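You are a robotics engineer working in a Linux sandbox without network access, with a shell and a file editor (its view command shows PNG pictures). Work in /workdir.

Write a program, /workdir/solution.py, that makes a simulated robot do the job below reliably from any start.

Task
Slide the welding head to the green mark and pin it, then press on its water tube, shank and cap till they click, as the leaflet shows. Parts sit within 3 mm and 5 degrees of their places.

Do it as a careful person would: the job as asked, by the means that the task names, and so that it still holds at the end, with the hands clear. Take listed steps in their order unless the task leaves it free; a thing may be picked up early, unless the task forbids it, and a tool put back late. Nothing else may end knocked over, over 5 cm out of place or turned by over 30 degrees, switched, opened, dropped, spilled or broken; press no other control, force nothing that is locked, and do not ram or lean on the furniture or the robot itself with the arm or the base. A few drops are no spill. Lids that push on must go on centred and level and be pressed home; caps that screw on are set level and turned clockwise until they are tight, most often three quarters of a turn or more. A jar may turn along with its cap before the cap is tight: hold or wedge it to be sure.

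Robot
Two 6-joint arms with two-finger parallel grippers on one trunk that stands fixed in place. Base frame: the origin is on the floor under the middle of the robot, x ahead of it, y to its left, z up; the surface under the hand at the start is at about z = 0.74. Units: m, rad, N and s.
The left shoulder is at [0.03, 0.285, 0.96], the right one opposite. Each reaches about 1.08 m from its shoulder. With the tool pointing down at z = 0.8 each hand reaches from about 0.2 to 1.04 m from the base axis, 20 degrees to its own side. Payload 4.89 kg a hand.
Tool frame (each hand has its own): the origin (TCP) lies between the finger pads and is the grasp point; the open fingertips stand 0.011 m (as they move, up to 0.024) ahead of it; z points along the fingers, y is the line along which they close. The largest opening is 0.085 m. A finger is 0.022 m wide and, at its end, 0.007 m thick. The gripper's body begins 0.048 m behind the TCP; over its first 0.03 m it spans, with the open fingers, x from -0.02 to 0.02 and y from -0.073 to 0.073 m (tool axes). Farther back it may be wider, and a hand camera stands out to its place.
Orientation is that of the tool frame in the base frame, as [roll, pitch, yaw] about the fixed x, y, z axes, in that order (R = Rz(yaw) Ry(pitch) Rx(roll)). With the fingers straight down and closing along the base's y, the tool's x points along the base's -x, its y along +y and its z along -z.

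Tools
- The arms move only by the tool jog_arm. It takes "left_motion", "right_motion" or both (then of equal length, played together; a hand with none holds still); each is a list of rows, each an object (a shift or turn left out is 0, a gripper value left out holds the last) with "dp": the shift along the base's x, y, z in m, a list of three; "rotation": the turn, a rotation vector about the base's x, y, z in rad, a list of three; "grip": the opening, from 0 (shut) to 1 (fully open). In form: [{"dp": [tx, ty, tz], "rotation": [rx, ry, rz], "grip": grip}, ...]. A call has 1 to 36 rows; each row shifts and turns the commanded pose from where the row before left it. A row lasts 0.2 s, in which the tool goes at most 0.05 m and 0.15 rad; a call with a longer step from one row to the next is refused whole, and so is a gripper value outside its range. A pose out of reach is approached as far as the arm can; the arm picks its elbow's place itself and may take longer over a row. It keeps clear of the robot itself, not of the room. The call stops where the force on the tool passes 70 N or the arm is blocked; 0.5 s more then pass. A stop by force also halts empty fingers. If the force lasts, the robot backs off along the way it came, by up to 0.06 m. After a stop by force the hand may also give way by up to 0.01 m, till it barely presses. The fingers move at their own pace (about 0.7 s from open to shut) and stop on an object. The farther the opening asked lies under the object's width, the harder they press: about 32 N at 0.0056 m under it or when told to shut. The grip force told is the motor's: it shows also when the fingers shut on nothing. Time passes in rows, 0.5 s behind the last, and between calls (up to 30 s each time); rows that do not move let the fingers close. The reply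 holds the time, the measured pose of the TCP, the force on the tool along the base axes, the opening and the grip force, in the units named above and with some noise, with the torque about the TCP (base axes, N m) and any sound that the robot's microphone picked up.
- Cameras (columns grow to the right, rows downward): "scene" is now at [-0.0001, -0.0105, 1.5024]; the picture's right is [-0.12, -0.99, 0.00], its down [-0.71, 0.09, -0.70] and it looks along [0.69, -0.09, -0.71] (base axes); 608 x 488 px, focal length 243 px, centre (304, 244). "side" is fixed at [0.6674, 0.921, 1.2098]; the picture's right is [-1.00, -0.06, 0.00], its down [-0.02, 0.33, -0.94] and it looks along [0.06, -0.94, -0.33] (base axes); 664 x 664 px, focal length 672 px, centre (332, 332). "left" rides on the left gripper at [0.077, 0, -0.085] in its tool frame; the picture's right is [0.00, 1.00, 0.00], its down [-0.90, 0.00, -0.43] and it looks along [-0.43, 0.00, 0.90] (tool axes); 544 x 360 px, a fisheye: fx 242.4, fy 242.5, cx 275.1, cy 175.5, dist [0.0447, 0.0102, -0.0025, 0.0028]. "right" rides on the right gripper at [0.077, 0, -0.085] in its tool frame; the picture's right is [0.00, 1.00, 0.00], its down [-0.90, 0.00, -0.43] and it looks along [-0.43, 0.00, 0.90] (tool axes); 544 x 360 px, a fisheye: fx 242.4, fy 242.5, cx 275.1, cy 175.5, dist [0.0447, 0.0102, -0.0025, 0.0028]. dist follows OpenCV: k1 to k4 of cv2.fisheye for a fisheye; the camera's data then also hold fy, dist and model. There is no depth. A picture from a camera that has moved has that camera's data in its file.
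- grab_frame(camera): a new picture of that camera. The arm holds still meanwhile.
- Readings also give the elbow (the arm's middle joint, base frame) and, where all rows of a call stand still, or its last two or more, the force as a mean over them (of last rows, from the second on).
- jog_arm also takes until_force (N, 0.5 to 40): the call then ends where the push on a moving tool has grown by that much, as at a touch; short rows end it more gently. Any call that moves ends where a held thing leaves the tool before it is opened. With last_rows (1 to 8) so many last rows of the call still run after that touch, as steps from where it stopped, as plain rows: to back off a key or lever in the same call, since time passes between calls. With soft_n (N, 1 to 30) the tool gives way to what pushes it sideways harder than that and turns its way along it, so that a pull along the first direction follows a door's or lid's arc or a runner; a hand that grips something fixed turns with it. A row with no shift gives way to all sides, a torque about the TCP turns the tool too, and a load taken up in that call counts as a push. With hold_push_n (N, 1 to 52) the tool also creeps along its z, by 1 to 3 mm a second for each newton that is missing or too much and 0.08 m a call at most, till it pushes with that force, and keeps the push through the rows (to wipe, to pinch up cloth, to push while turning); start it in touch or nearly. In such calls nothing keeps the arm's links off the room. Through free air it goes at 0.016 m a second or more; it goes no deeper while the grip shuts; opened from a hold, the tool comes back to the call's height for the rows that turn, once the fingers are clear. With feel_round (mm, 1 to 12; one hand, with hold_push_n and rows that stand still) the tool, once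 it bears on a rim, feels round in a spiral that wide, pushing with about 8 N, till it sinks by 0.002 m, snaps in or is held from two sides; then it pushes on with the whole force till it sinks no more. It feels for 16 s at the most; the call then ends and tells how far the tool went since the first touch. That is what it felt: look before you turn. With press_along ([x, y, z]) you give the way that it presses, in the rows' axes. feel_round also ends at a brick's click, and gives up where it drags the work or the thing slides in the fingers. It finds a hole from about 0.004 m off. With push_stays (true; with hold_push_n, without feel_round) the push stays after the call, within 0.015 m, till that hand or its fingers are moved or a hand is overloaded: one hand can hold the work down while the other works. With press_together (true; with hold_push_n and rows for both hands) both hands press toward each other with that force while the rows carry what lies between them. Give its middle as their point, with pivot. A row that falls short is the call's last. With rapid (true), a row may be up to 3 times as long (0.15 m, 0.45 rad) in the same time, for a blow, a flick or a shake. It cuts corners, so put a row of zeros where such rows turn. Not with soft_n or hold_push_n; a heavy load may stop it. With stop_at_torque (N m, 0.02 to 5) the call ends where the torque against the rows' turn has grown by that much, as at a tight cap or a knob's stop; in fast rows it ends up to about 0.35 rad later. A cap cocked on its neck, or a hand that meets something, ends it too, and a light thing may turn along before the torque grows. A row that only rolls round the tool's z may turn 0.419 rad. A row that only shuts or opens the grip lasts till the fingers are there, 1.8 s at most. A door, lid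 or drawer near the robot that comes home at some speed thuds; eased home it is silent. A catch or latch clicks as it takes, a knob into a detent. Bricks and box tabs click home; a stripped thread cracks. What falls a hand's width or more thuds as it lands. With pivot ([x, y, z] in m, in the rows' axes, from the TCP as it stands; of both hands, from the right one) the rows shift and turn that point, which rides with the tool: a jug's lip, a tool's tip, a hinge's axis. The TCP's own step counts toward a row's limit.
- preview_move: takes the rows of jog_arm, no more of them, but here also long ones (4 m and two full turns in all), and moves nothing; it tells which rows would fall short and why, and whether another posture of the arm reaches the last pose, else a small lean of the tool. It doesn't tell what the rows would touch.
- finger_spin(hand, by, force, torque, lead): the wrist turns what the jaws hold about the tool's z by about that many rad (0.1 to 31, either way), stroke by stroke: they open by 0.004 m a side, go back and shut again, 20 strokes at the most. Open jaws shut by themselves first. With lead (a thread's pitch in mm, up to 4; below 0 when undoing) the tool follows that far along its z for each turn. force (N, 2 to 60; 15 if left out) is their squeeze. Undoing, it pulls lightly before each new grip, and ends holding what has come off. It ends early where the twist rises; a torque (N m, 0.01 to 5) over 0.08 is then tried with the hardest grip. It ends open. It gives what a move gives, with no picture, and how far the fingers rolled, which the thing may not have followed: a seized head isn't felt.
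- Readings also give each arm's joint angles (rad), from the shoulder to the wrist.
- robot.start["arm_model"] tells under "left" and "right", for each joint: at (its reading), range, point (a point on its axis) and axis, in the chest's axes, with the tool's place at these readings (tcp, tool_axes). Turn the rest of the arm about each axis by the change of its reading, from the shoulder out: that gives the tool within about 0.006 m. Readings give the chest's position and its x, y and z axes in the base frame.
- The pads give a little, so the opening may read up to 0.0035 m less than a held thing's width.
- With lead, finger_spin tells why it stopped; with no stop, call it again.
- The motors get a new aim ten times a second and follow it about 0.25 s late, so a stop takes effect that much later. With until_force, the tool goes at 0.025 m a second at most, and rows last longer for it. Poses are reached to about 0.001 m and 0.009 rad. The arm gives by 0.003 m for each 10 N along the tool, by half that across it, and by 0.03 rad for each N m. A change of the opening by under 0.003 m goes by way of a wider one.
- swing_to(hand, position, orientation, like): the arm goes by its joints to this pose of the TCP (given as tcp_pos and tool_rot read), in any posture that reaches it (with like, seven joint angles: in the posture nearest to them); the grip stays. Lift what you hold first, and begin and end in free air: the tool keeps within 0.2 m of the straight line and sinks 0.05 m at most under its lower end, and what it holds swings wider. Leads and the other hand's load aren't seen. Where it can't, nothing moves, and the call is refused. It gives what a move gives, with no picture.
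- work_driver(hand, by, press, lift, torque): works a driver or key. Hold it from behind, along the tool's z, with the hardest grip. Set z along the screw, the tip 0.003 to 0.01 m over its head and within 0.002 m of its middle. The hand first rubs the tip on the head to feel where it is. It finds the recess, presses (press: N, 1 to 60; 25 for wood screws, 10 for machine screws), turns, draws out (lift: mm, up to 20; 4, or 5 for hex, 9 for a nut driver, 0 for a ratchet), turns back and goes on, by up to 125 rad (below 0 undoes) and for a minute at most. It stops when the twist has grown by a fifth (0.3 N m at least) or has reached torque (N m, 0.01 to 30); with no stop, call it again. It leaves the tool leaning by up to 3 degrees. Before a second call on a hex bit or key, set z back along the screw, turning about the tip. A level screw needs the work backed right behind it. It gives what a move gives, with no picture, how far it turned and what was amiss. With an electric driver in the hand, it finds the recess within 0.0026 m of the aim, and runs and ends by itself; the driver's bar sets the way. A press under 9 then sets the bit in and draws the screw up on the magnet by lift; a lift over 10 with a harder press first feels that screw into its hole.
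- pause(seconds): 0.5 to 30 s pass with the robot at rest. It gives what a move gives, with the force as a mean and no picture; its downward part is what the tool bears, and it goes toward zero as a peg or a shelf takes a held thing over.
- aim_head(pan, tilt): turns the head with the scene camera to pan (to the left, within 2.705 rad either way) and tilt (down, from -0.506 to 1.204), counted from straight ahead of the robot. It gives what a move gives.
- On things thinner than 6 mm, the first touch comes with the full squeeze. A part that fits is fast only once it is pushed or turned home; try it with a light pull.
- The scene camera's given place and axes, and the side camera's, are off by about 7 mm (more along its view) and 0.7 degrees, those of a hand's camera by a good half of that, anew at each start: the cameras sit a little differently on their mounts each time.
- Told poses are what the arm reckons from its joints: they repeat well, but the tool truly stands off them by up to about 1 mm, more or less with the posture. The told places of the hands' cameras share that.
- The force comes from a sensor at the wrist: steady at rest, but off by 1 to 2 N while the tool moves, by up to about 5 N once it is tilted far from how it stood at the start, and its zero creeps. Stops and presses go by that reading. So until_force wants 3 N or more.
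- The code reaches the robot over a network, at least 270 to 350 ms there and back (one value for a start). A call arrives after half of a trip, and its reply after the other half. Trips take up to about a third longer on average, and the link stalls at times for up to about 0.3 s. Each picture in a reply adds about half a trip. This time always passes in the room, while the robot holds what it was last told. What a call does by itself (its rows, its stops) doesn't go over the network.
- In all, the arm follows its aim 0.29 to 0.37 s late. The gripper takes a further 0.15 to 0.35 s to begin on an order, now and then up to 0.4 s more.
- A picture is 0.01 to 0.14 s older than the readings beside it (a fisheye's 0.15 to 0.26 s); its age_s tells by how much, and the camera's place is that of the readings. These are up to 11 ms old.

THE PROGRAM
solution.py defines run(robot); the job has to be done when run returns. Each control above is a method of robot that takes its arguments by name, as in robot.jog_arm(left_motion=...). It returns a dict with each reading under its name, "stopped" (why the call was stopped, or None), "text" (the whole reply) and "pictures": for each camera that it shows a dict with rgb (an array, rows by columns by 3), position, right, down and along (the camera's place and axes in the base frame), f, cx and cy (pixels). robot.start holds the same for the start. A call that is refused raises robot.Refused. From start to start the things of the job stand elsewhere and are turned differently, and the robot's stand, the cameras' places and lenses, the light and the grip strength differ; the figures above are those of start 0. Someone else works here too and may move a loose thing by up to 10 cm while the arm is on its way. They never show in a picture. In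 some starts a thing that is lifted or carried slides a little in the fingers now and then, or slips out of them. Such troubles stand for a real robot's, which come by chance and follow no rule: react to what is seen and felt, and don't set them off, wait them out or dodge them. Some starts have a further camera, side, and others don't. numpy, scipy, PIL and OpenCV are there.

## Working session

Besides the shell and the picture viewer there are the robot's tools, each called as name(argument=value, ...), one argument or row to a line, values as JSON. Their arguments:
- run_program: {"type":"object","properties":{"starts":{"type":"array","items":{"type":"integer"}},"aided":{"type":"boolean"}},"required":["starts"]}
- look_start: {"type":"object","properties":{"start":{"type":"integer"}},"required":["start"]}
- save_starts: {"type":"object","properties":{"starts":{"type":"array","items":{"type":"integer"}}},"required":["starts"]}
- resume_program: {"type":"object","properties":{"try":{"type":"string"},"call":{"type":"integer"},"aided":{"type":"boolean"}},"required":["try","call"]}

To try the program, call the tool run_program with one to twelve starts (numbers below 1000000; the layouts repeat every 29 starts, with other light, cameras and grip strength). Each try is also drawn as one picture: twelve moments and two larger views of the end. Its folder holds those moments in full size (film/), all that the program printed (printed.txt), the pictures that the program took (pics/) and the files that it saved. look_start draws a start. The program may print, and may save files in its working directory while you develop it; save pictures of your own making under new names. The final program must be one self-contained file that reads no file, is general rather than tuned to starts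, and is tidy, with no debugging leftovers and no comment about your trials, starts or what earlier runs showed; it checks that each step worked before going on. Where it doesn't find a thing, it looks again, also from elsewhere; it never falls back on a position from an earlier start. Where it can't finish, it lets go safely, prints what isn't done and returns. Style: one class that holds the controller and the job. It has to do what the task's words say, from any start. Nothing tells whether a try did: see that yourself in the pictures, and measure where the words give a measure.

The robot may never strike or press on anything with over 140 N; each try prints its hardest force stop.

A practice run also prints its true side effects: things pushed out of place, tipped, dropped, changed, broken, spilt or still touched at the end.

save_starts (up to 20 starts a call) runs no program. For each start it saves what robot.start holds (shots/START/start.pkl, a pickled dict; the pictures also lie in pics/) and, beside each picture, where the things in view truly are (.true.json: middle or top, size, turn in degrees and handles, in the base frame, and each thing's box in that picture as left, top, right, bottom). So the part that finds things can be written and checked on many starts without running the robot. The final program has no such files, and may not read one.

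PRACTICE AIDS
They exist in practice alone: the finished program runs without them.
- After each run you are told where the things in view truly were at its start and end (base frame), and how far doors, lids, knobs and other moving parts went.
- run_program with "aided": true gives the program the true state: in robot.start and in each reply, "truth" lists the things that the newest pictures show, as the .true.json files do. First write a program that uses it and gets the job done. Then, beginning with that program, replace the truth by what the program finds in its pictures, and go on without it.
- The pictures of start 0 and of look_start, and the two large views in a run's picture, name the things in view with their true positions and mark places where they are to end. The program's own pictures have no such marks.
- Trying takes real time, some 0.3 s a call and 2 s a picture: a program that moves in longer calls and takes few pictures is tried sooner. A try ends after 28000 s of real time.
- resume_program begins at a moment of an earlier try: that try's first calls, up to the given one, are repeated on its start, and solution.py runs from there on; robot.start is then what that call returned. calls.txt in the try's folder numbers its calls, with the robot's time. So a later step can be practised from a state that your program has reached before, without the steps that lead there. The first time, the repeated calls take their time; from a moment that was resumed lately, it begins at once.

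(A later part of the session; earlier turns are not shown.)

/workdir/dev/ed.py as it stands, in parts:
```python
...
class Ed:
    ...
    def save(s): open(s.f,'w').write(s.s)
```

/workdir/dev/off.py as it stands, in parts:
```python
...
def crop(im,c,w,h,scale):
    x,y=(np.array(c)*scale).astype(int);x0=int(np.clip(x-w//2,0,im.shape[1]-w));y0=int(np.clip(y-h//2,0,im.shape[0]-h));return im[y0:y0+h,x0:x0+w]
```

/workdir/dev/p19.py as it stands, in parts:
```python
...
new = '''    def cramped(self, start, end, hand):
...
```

View /workdir/v/ends050.png

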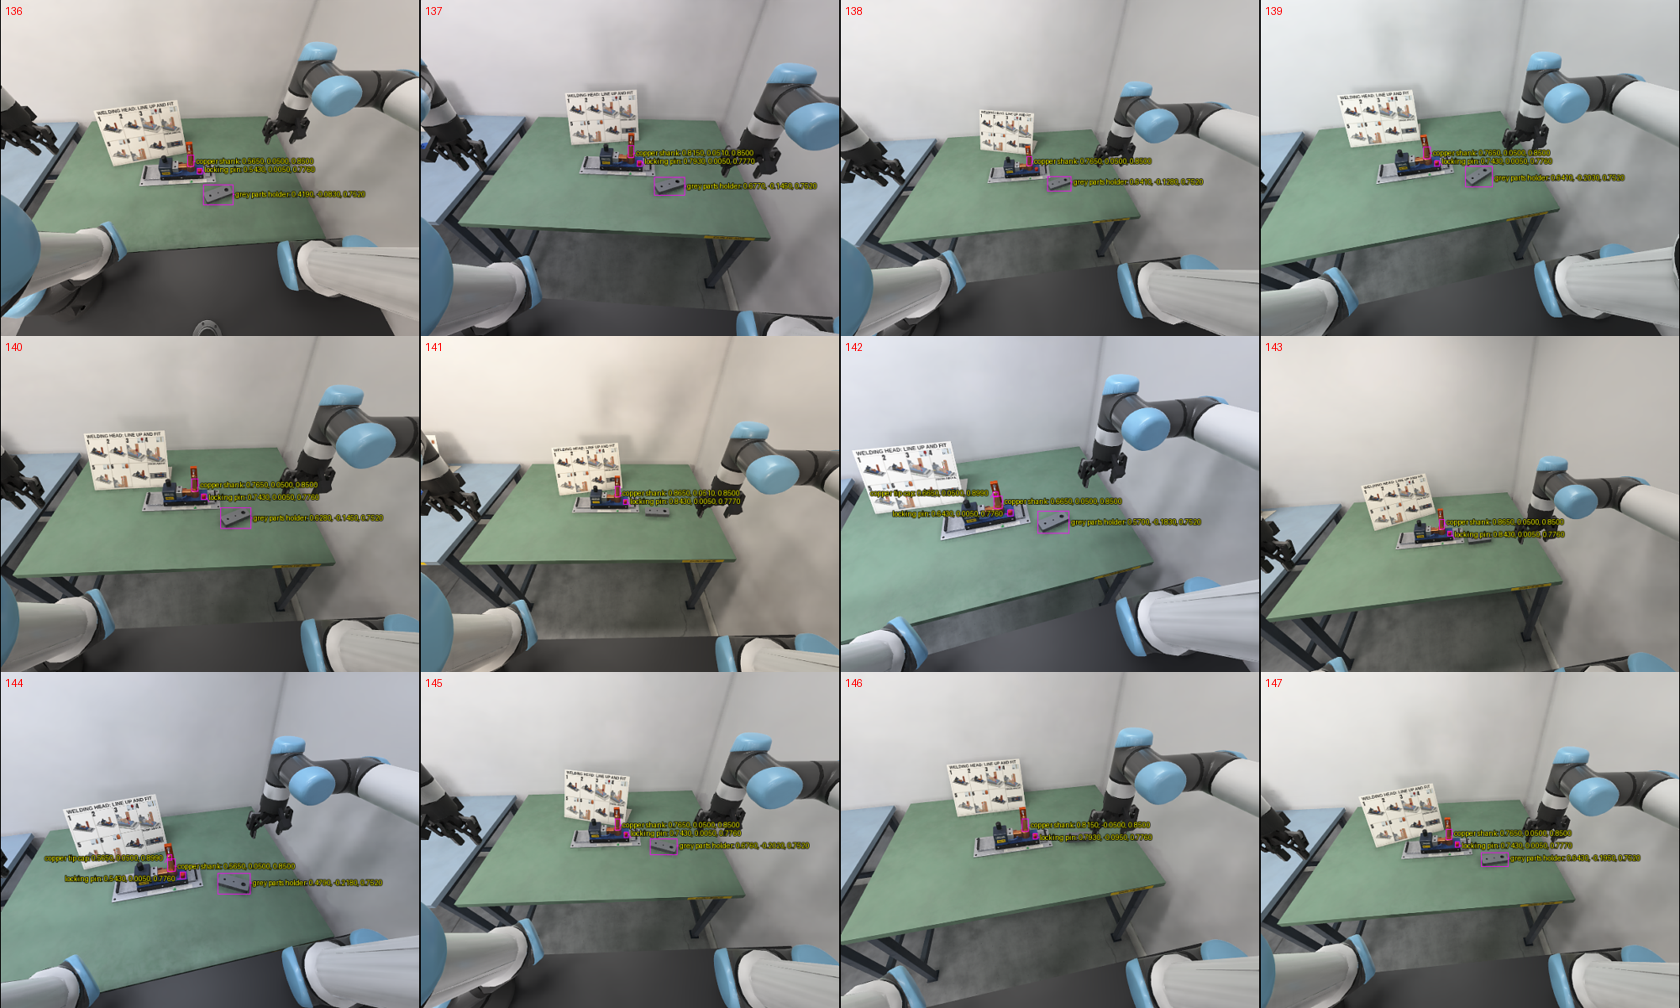

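View /workdir/v/seq136.png

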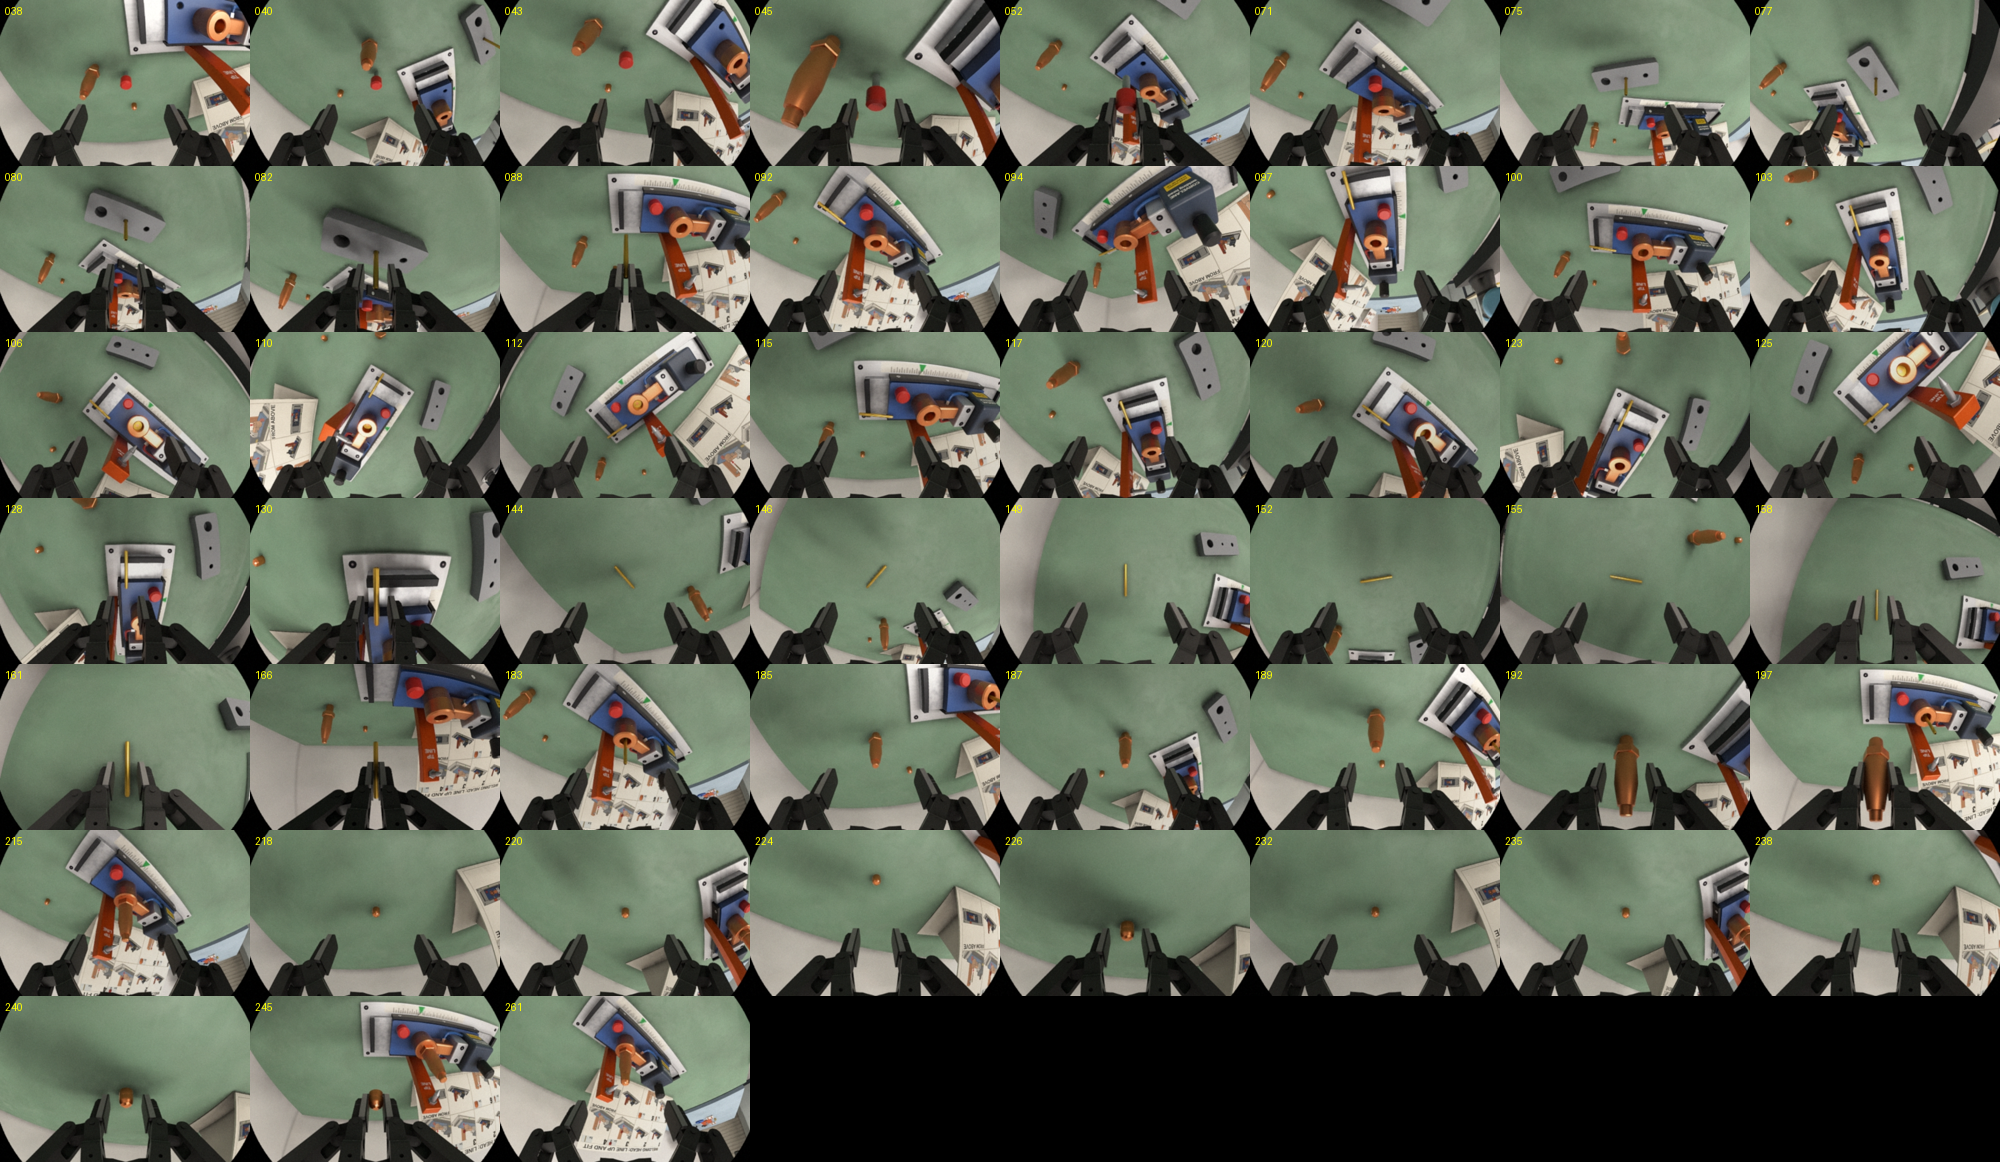

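View /workdir/v/seq138.png

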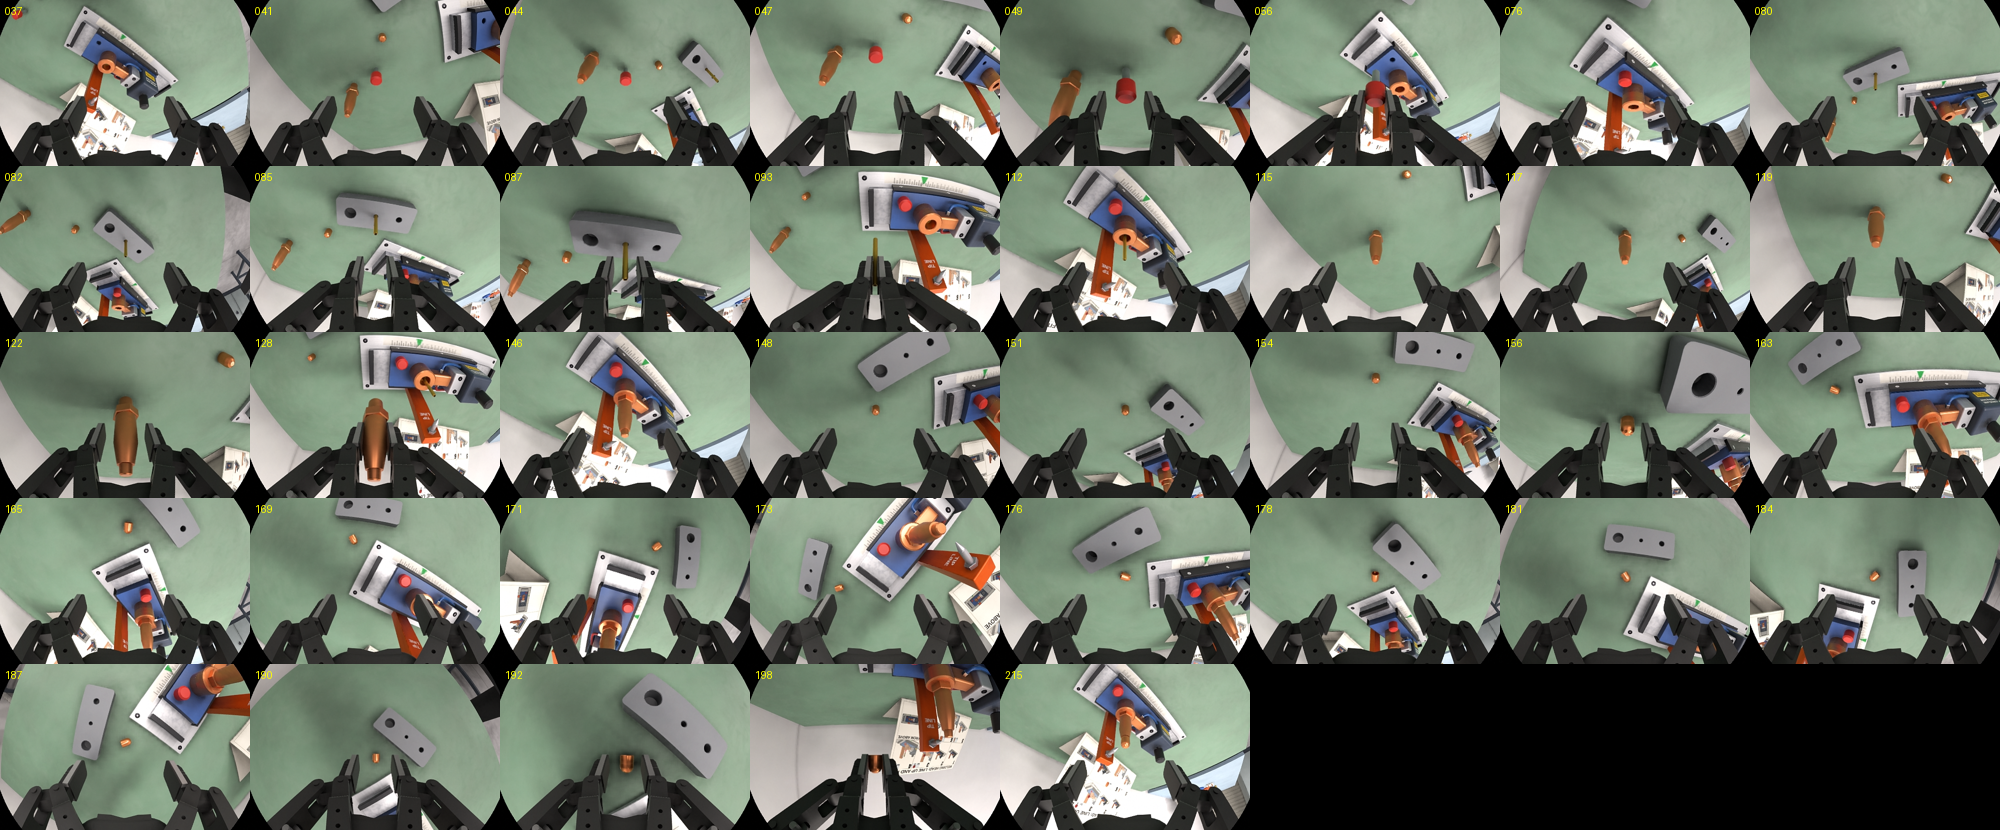

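View /workdir/v/seq139.png

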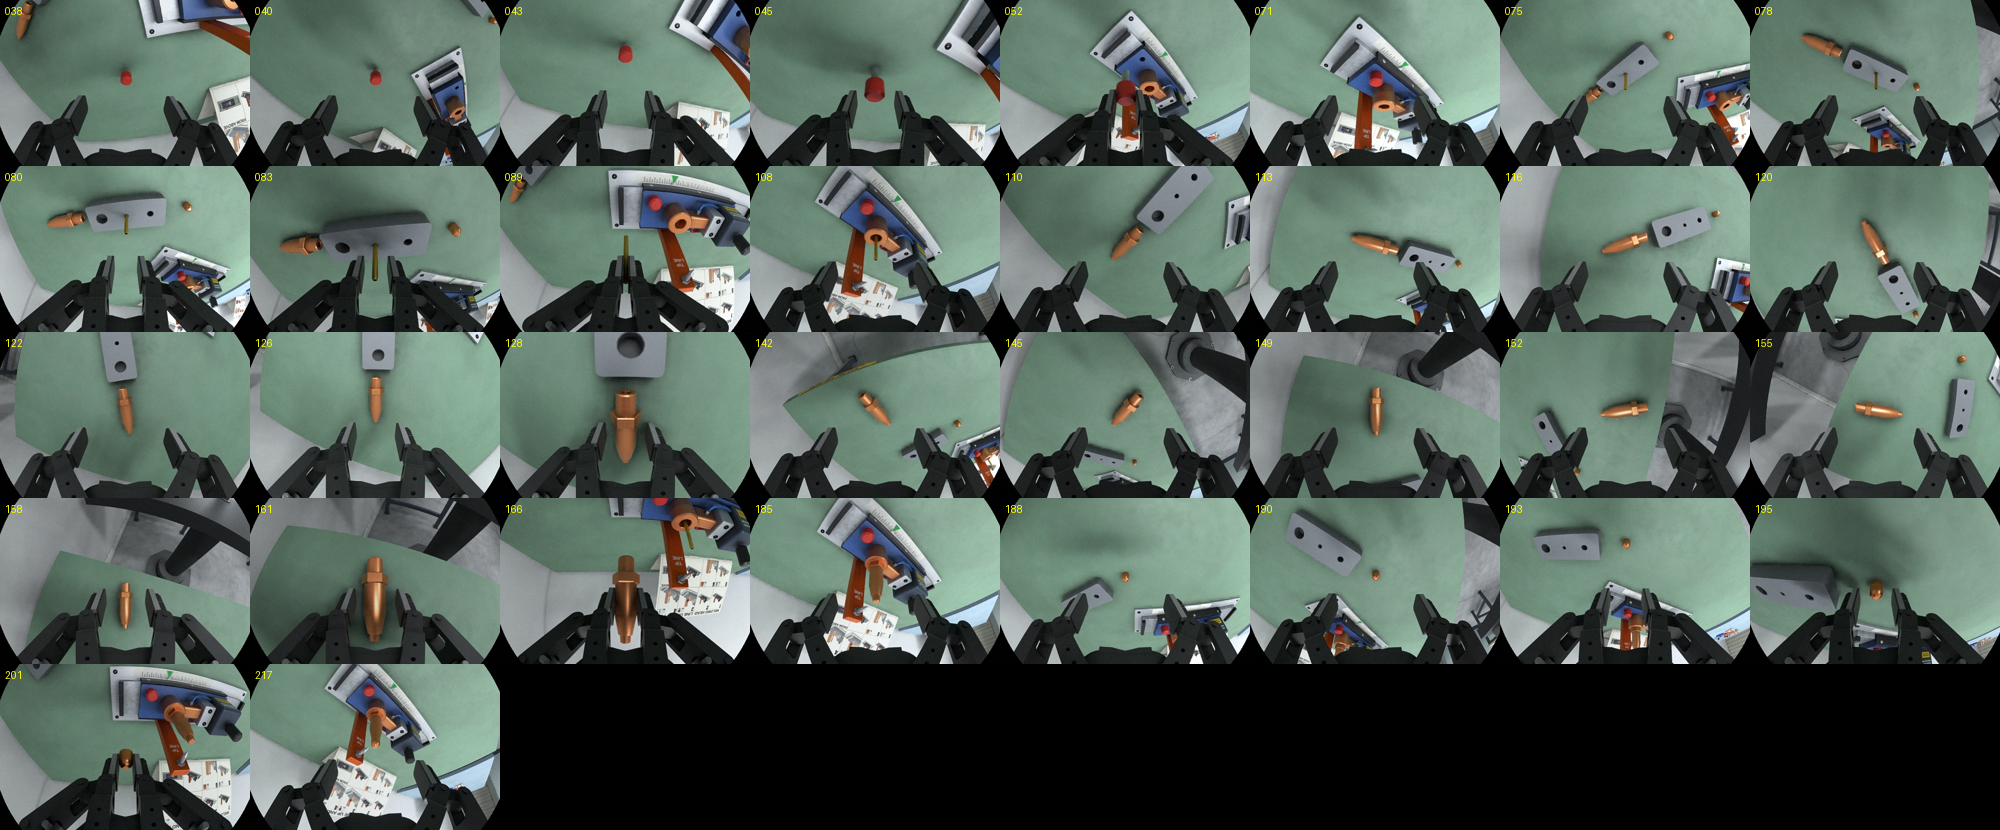

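run_program(
  starts=[148,149,150,151,152,153,154,155,156,157,158,164],
)

```text
start 148: the program ran to its end; ended at 322 s after 146 calls; force stops 0; side effects: none; picture: runs/051_start148/film.png
truly, at the start (base frame, m): locking pin middle [0.672, -0.26, 0.765], turned -164.0 degrees; brass water tube middle [0.769, -0.282, 0.78], turned -84.0 degrees; copper shank middle [0.88, -0.173, 0.788], turned -70.0 degrees; copper tip cap middle [0.859, -0.232, 0.75], turned -32.0 degrees; grey parts holder middle [0.769, -0.282, 0.752], turned -84.0 degrees; welding head middle [0.765, 0.074, 0.792], slid to 0.0 (shut 0.0, open 0.05)
truly, at the end (base frame, m): locking pin middle [0.743, -0.095, 0.776], turned -133.0 degrees; brass water tube middle [0.765, -0.05, 0.834], turned -99.0 degrees; copper shank middle [0.765, -0.05, 0.85], turned -89.0 degrees; copper tip cap middle [0.765, -0.05, 0.899], turned -45.0 degrees; grey parts holder middle [0.769, -0.282, 0.752], turned -84.0 degrees
truly, parts that move: welding head slides from 0 (shut) to 50 (open) mm: 0 at the start, -0.5 to 50.7 on the way, 50.2 at the end
Done: the head is pinned at the mark, and tube, shank and cap have clicked home.

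start 149: the program ran to its end; ended at 317 s after 145 calls; force stops 0; side effects: none; picture: runs/051_start149/film.png
truly, at the start (base frame, m): locking pin middle [0.898, 0.031, 0.765], turned -67.0 degrees; brass water tube middle [0.815, -0.203, 0.78], turned -125.0 degrees; copper shank middle [0.612, -0.194, 0.788], turned -146.0 degrees; copper tip cap middle [0.597, -0.043, 0.75], turned -57.0 degrees; welding head middle [0.765, 0.174, 0.792], slid to 0.0 (shut 0.0, open 0.05); grey parts holder middle [0.815, -0.203, 0.752], turned -125.0 degrees; leaflet middle [0.959, 0.275, 0.873], turned -90.0 degrees
truly, at the end (base frame, m): locking pin middle [0.743, 0.005, 0.776], turned -102.0 degrees; brass water tube middle [0.765, 0.049, 0.834], turned -138.0 degrees; copper shank middle [0.765, 0.049, 0.85], turned -168.0 degrees; copper tip cap middle [0.765, 0.049, 0.899], turned -91.0 degrees
truly, parts that move: welding head slides from 0 (shut) to 50 (open) mm: 0 at the start, 0 to 50.9 on the way, 50.5 at the end
Done: the head is pinned at the mark, and tube, shank and cap have clicked home.

start 150: the program ran to its end; ended at 336 s after 161 calls; force stops 0; side effects: none; picture: runs/051_start150/film.png
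truly, at the start (base frame, m): locking pin middle [0.746, -0.186, 0.765], turned -178.0 degrees; brass water tube middle [0.595, -0.176, 0.78], turned -108.0 degrees; copper shank middle [0.909, -0.189, 0.788], turned 33.0 degrees; copper tip cap middle [0.724, -0.241, 0.75], turned 9.0 degrees; welding head middle [0.765, 0.075, 0.792], slid to 0.0 (shut 0.0, open 0.05); grey parts holder middle [0.595, -0.176, 0.752], turned -108.0 degrees
truly, at the end (base frame, m): locking pin middle [0.743, -0.095, 0.777], turned 177.0 degrees; brass water tube middle [0.765, -0.049, 0.834], turned -132.0 degrees; copper shank middle [0.765, -0.049, 0.85], turned 18.0 degrees; copper tip cap middle [0.765, -0.049, 0.899], turned -1.0 degrees; grey parts holder middle [0.595, -0.175, 0.752], turned -108.0 degrees
truly, parts that move: welding head slides from 0 (shut) to 50 (open) mm: 0 at the start, -1.5 to 50.5 on the way, 49.1 at the end
Done: the head is pinned at the mark, and tube, shank and cap have clicked home.

start 151: the program ran to its end; ended at 382 s after 178 calls; force stops 0; side effects: none; picture: runs/051_start151/film.png
truly, at the start (base frame, m): locking pin middle [0.559, -0.164, 0.765], turned -2.0 degrees; brass water tube middle [0.69, -0.206, 0.78], turned -86.0 degrees; copper shank middle [0.82, -0.14, 0.788], turned 18.0 degrees; copper tip cap middle [0.682, -0.32, 0.75], turned -82.0 degrees; welding head middle [0.665, 0.174, 0.792], slid to 0.0 (shut 0.0, open 0.05); grey parts holder middle [0.69, -0.206, 0.752], turned -86.0 degrees
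truly, at the end (base frame, m): locking pin middle [0.643, 0.005, 0.777], turned 14.0 degrees; brass water tube middle [0.665, 0.051, 0.834], turned -136.0 degrees; copper shank middle [0.665, 0.051, 0.85], turned 0.0 degrees; copper tip cap middle [0.665, 0.051, 0.899], turned -91.0 degrees; grey parts holder middle [0.69, -0.206, 0.752], turned -86.0 degrees
truly, parts that move: welding head slides from 0 (shut) to 50 (open) mm: 0 at the start, 0 to 50.6 on the way, 49.2 at the end
Done: the head is pinned at the mark, and tube, shank and cap have clicked home.

start 152: the program ran to its end; ended at 312 s after 145 calls; force stops 0; side effects: none; picture: runs/051_start152/film.png
truly, at the start (base frame, m): locking pin middle [0.854, -0.163, 0.765], turned 111.0 degrees; brass water tube middle [0.722, -0.174, 0.78], turned -58.0 degrees; copper shank middle [0.948, -0.068, 0.788], turned -127.0 degrees; copper tip cap middle [0.94, -0.217, 0.75], turned -68.0 degrees; welding head middle [0.815, 0.174, 0.792], slid to 0.0 (shut 0.0, open 0.05)
truly, at the end (base frame, m): locking pin middle [0.793, 0.005, 0.776], turned 137.0 degrees; brass water tube middle [0.815, 0.05, 0.834], turned -75.0 degrees; copper shank middle [0.815, 0.05, 0.85], turned -149.0 degrees; grey parts holder middle [0.722, -0.174, 0.752], turned -58.0 degrees
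truly, parts that move: welding head slides from 0 (shut) to 50 (open) mm: 0 at the start, -0.6 to 50.9 on the way, 50 at the end
Done: the head is pinned at the mark, and tube, shank and cap have clicked home.

start 153: the program ran to its end; ended at 338 s after 154 calls; force stops 0; side effects: none; picture: runs/051_start153/film.png
truly, at the start (base frame, m): locking pin middle [0.629, -0.162, 0.765], turned 177.0 degrees; brass water tube middle [0.658, -0.138, 0.78], turned -64.0 degrees; copper shank middle [0.909, -0.11, 0.788], turned 165.0 degrees; copper tip cap middle [0.8, -0.123, 0.75], turned -24.0 degrees; welding head middle [0.815, 0.175, 0.792], slid to 0.0 (shut 0.0, open 0.05)
truly, at the end (base frame, m): locking pin middle [0.793, 0.005, 0.777], turned -168.0 degrees; brass water tube middle [0.815, 0.051, 0.834], turned -90.0 degrees; copper shank middle [0.815, 0.051, 0.85], turned 148.0 degrees; copper tip cap middle [0.815, 0.051, 0.899], turned -45.0 degrees; grey parts holder middle [0.657, -0.136, 0.752], turned -64.0 degrees
truly, parts that move: welding head slides from 0 (shut) to 50 (open) mm: 0 at the start, -0.6 to 50.7 on the way, 49.2 at the end
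Done: the head is pinned at the mark, and tube, shank and cap have clicked home.

start 154: the program ran to its end; ended at 303 s after 144 calls; force stops 0; side effects: none; picture: runs/051_start154/film.png
truly, at the start (base frame, m): locking pin middle [0.821, -0.241, 0.765], turned 17.0 degrees; brass water tube middle [0.642, -0.146, 0.78], turned -61.0 degrees; copper shank middle [0.849, -0.187, 0.788], turned -150.0 degrees; copper tip cap middle [0.642, -0.298, 0.75], turned 92.0 degrees; welding head middle [0.765, 0.125, 0.792], slid to 0.0 (shut 0.0, open 0.05)
truly, at the end (base frame, m): locking pin middle [0.743, -0.045, 0.776], turned 49.0 degrees; brass water tube middle [0.765, 0.0, 0.834], turned -76.0 degrees; copper shank middle [0.765, 0.0, 0.85], turned -167.0 degrees; copper tip cap middle [0.765, 0.0, 0.899], turned 80.0 degrees; grey parts holder middle [0.642, -0.147, 0.752], turned -61.0 degrees
truly, parts that move: welding head slides from 0 (shut) to 50 (open) mm: 0 at the start, 0 to 50.7 on the way, 50.3 at the end
Done: the head is pinned at the mark, and tube, shank and cap have clicked home.

start 155: the program ran to its end; ended at 311 s after 145 calls; force stops 0; side effects: none; picture: runs/051_start155/film.png
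truly, at the start (base frame, m): locking pin middle [0.811, -0.054, 0.773], turned 140.0 degrees; brass water tube middle [0.674, -0.191, 0.78], turned -61.0 degrees; copper shank middle [0.834, -0.161, 0.788], turned -156.0 degrees; copper tip cap middle [0.692, -0.316, 0.75], turned -81.0 degrees; welding head middle [0.765, 0.174, 0.792], slid to 0.0 (shut 0.0, open 0.05); grey parts holder middle [0.674, -0.191, 0.752], turned -61.0 degrees
truly, at the end (base frame, m): locking pin middle [0.743, 0.005, 0.776], turned 159.0 degrees; brass water tube middle [0.765, 0.05, 0.834], turned -83.0 degrees; copper shank middle [0.765, 0.05, 0.85], turned -180.0 degrees; copper tip cap middle [0.765, 0.05, 0.899], turned -90.0 degrees; grey parts holder middle [0.674, -0.191, 0.752], turned -61.0 degrees
truly, parts that move: welding head slides from 0 (shut) to 50 (open) mm: 0 at the start, -0.2 to 50.3 on the way, 49.7 at the end
Done: the head is pinned at the mark, and tube, shank and cap have clicked home.

start 156: the program ran to its end; ended at 300 s after 147 calls; force stops 0; side effects: none; picture: runs/051_start156/film.png
truly, at the start (base frame, m): locking pin middle [0.945, -0.191, 0.765], turned 9.0 degrees; brass water tube middle [0.763, -0.279, 0.78], turned -111.0 degrees; copper shank middle [1.073, -0.157, 0.788], turned 81.0 degrees; copper tip cap middle [0.896, -0.234, 0.75], turned -118.0 degrees; welding head middle [0.815, 0.074, 0.792], slid to 0.0 (shut 0.0, open 0.05)
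truly, at the end (base frame, m): locking pin middle [0.793, -0.095, 0.776], turned 39.0 degrees; brass water tube middle [0.815, -0.051, 0.834], turned -118.0 degrees; copper shank middle [0.815, -0.051, 0.85], turned 63.0 degrees; copper tip cap middle [0.815, -0.051, 0.899], turned -130.0 degrees; grey parts holder middle [0.763, -0.279, 0.752], turned -111.0 degrees
truly, parts that move: welding head slides from 0 (shut) to 50 (open) mm: 0 at the start, -0.9 to 50.9 on the way, 50.6 at the end
Done: the head is pinned at the mark, and tube, shank and cap have clicked home.

start 157: the program ran to its end; ended at 289 s after 143 calls; force stops 0; side effects: none; picture: runs/051_start157/film.png
truly, at the start (base frame, m): locking pin middle [0.662, -0.222, 0.765], turned -139.0 degrees; brass water tube middle [0.849, -0.209, 0.78], turned -73.0 degrees; copper shank middle [0.99, -0.164, 0.788], turned -11.0 degrees; copper tip cap middle [0.66, 0.006, 0.75], turned -18.0 degrees; grey parts holder middle [0.849, -0.209, 0.752], turned -73.0 degrees
truly, at the end (base frame, m): locking pin middle [0.793, 0.005, 0.776], turned -112.0 degrees; brass water tube middle [0.815, 0.05, 0.834], turned -92.0 degrees; copper shank middle [0.815, 0.05, 0.85], turned -28.0 degrees; copper tip cap middle [0.815, 0.05, 0.899], turned -54.0 degrees
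truly, parts that move: welding head slides from 0 (shut) to 50 (open) mm: 0 at the start, 0 to 49.9 on the way, 49.6 at the end
Done: the head is pinned at the mark, and tube, shank and cap have clicked home.

start 158: the program ran to its end; ended at 340 s after 162 calls; force stops 0; side effects: none; picture: runs/051_start158/film.png
truly, at the start (base frame, m): locking pin middle [0.551, -0.006, 0.765], turned 73.0 degrees; brass water tube middle [0.838, -0.212, 0.78], turned -69.0 degrees; copper shank middle [0.582, -0.274, 0.788], turned -21.0 degrees; copper tip cap middle [0.723, -0.21, 0.75], turned 44.0 degrees; welding head middle [0.765, 0.174, 0.792], slid to 0.0 (shut 0.0, open 0.05)
truly, at the end (base frame, m): locking pin middle [0.743, 0.005, 0.776], turned 77.0 degrees; brass water tube middle [0.765, 0.049, 0.834], turned -59.0 degrees; copper shank middle [0.765, 0.049, 0.85], turned -36.0 degrees; copper tip cap middle [0.765, 0.049, 0.899], turned 32.0 degrees
truly, parts that move: welding head slides from 0 (shut) to 50 (open) mm: 0 at the start, -1.3 to 51.1 on the way, 50.4 at the end
Done: the head is pinned at the mark, and tube, shank and cap have clicked home.

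start 164: the program ran to its end; ended at 311 s after 148 calls; force stops 0; side effects: none; picture: runs/051_start164/film.png
truly, at the start (base frame, m): locking pin middle [0.692, -0.306, 0.765], turned -36.0 degrees; brass water tube middle [0.825, -0.221, 0.78], turned -96.0 degrees; copper shank middle [0.642, -0.083, 0.788], turned -23.0 degrees; copper tip cap middle [0.933, -0.197, 0.75], turned 95.0 degrees; grey parts holder middle [0.825, -0.221, 0.752], turned -96.0 degrees
truly, at the end (base frame, m): locking pin middle [0.843, -0.045, 0.776], turned -1.0 degrees; brass water tube middle [0.865, 0.0, 0.834], turned -108.0 degrees; copper shank middle [0.865, 0.0, 0.85], turned -54.0 degrees; copper tip cap middle [0.865, 0.0, 0.899], turned 82.0 degrees
truly, parts that move: welding head slides from 0 (shut) to 50 (open) mm: 0 at the start, -1.2 to 51.2 on the way, 49.5 at the end
Done: the head is pinned at the mark, and tube, shank and cap have clicked home.
```

```bash
cd /workdir; python3 - <<'EOF'
from PIL import Image, ImageDraw
import glob
for d in sorted(glob.glob('/workdir/runs/05[01]_start*')):
    print(d[-3:], len(glob.glob(d + '/pics/*_right.png')), end='; ')
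m = Image.new('RGB', (3*640, 2*480))
for r, s in enumerate((152, 155)):
    fs = sorted(glob.glob(f'/workdir/runs/051_start{s}/pics/*_right.png'))
    m.paste(Image.open(fs[-2]).convert('RGB').crop((172, 60, 492, 300)).resize((640, 480)), (0, r*480))
    m.paste(Image.open(fs[-1]).convert('RGB').crop((160, 90, 400, 270)).resize((640, 480), Image.LANCZOS), (640, r*480))
    m.paste(Image.open(f'/workdir/runs/051_start{s}/film.png').convert('RGB').crop((70, 600, 600, 1000)).resize((640, 480)), (1280, r*480))
m.save('/workdir/v/cap152.png')
for tag, ss in (('a', ('051_start151', '051_start150', '051_start158')), ('b', ('050_start144', '050_start145', '050_start142'))):
    cols = 10; tiles = []
    for s in ss:
        fs = sorted(glob.glob(f'/workdir/runs/{s}/pics/*_right.png'))[11:]
        tiles += [(s[-3:], f) for f in fs] + [None] * (-len(fs) % cols)
    m = Image.new('RGB', (cols*200, len(tiles)//cols*133))
    for i, t in enumerate(tiles):
        if t:
            im = Image.open(t[1]).convert('RGB').resize((200,133))
            ImageDraw.Draw(im).text((3,3), t[0] + ':' + t[1].split('/')[-1][:3], fill=(255,255,0)); m.paste(im, (i%cols*200, i//cols*133))
    m.save(f'/workdir/v/seq_{tag}.png')
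EOF
```

```text
136 62; 137 35; 138 48; 139 45; 140 38; 141 34; 142 39; 143 34; 144 41; 145 42; 146 36; 147 36; 148 35; 149 34; 150 41; 151 47; 152 35; 153 35; 154 34; 155 35; 156 35; 157 34; 158 40; 164 36; 
```

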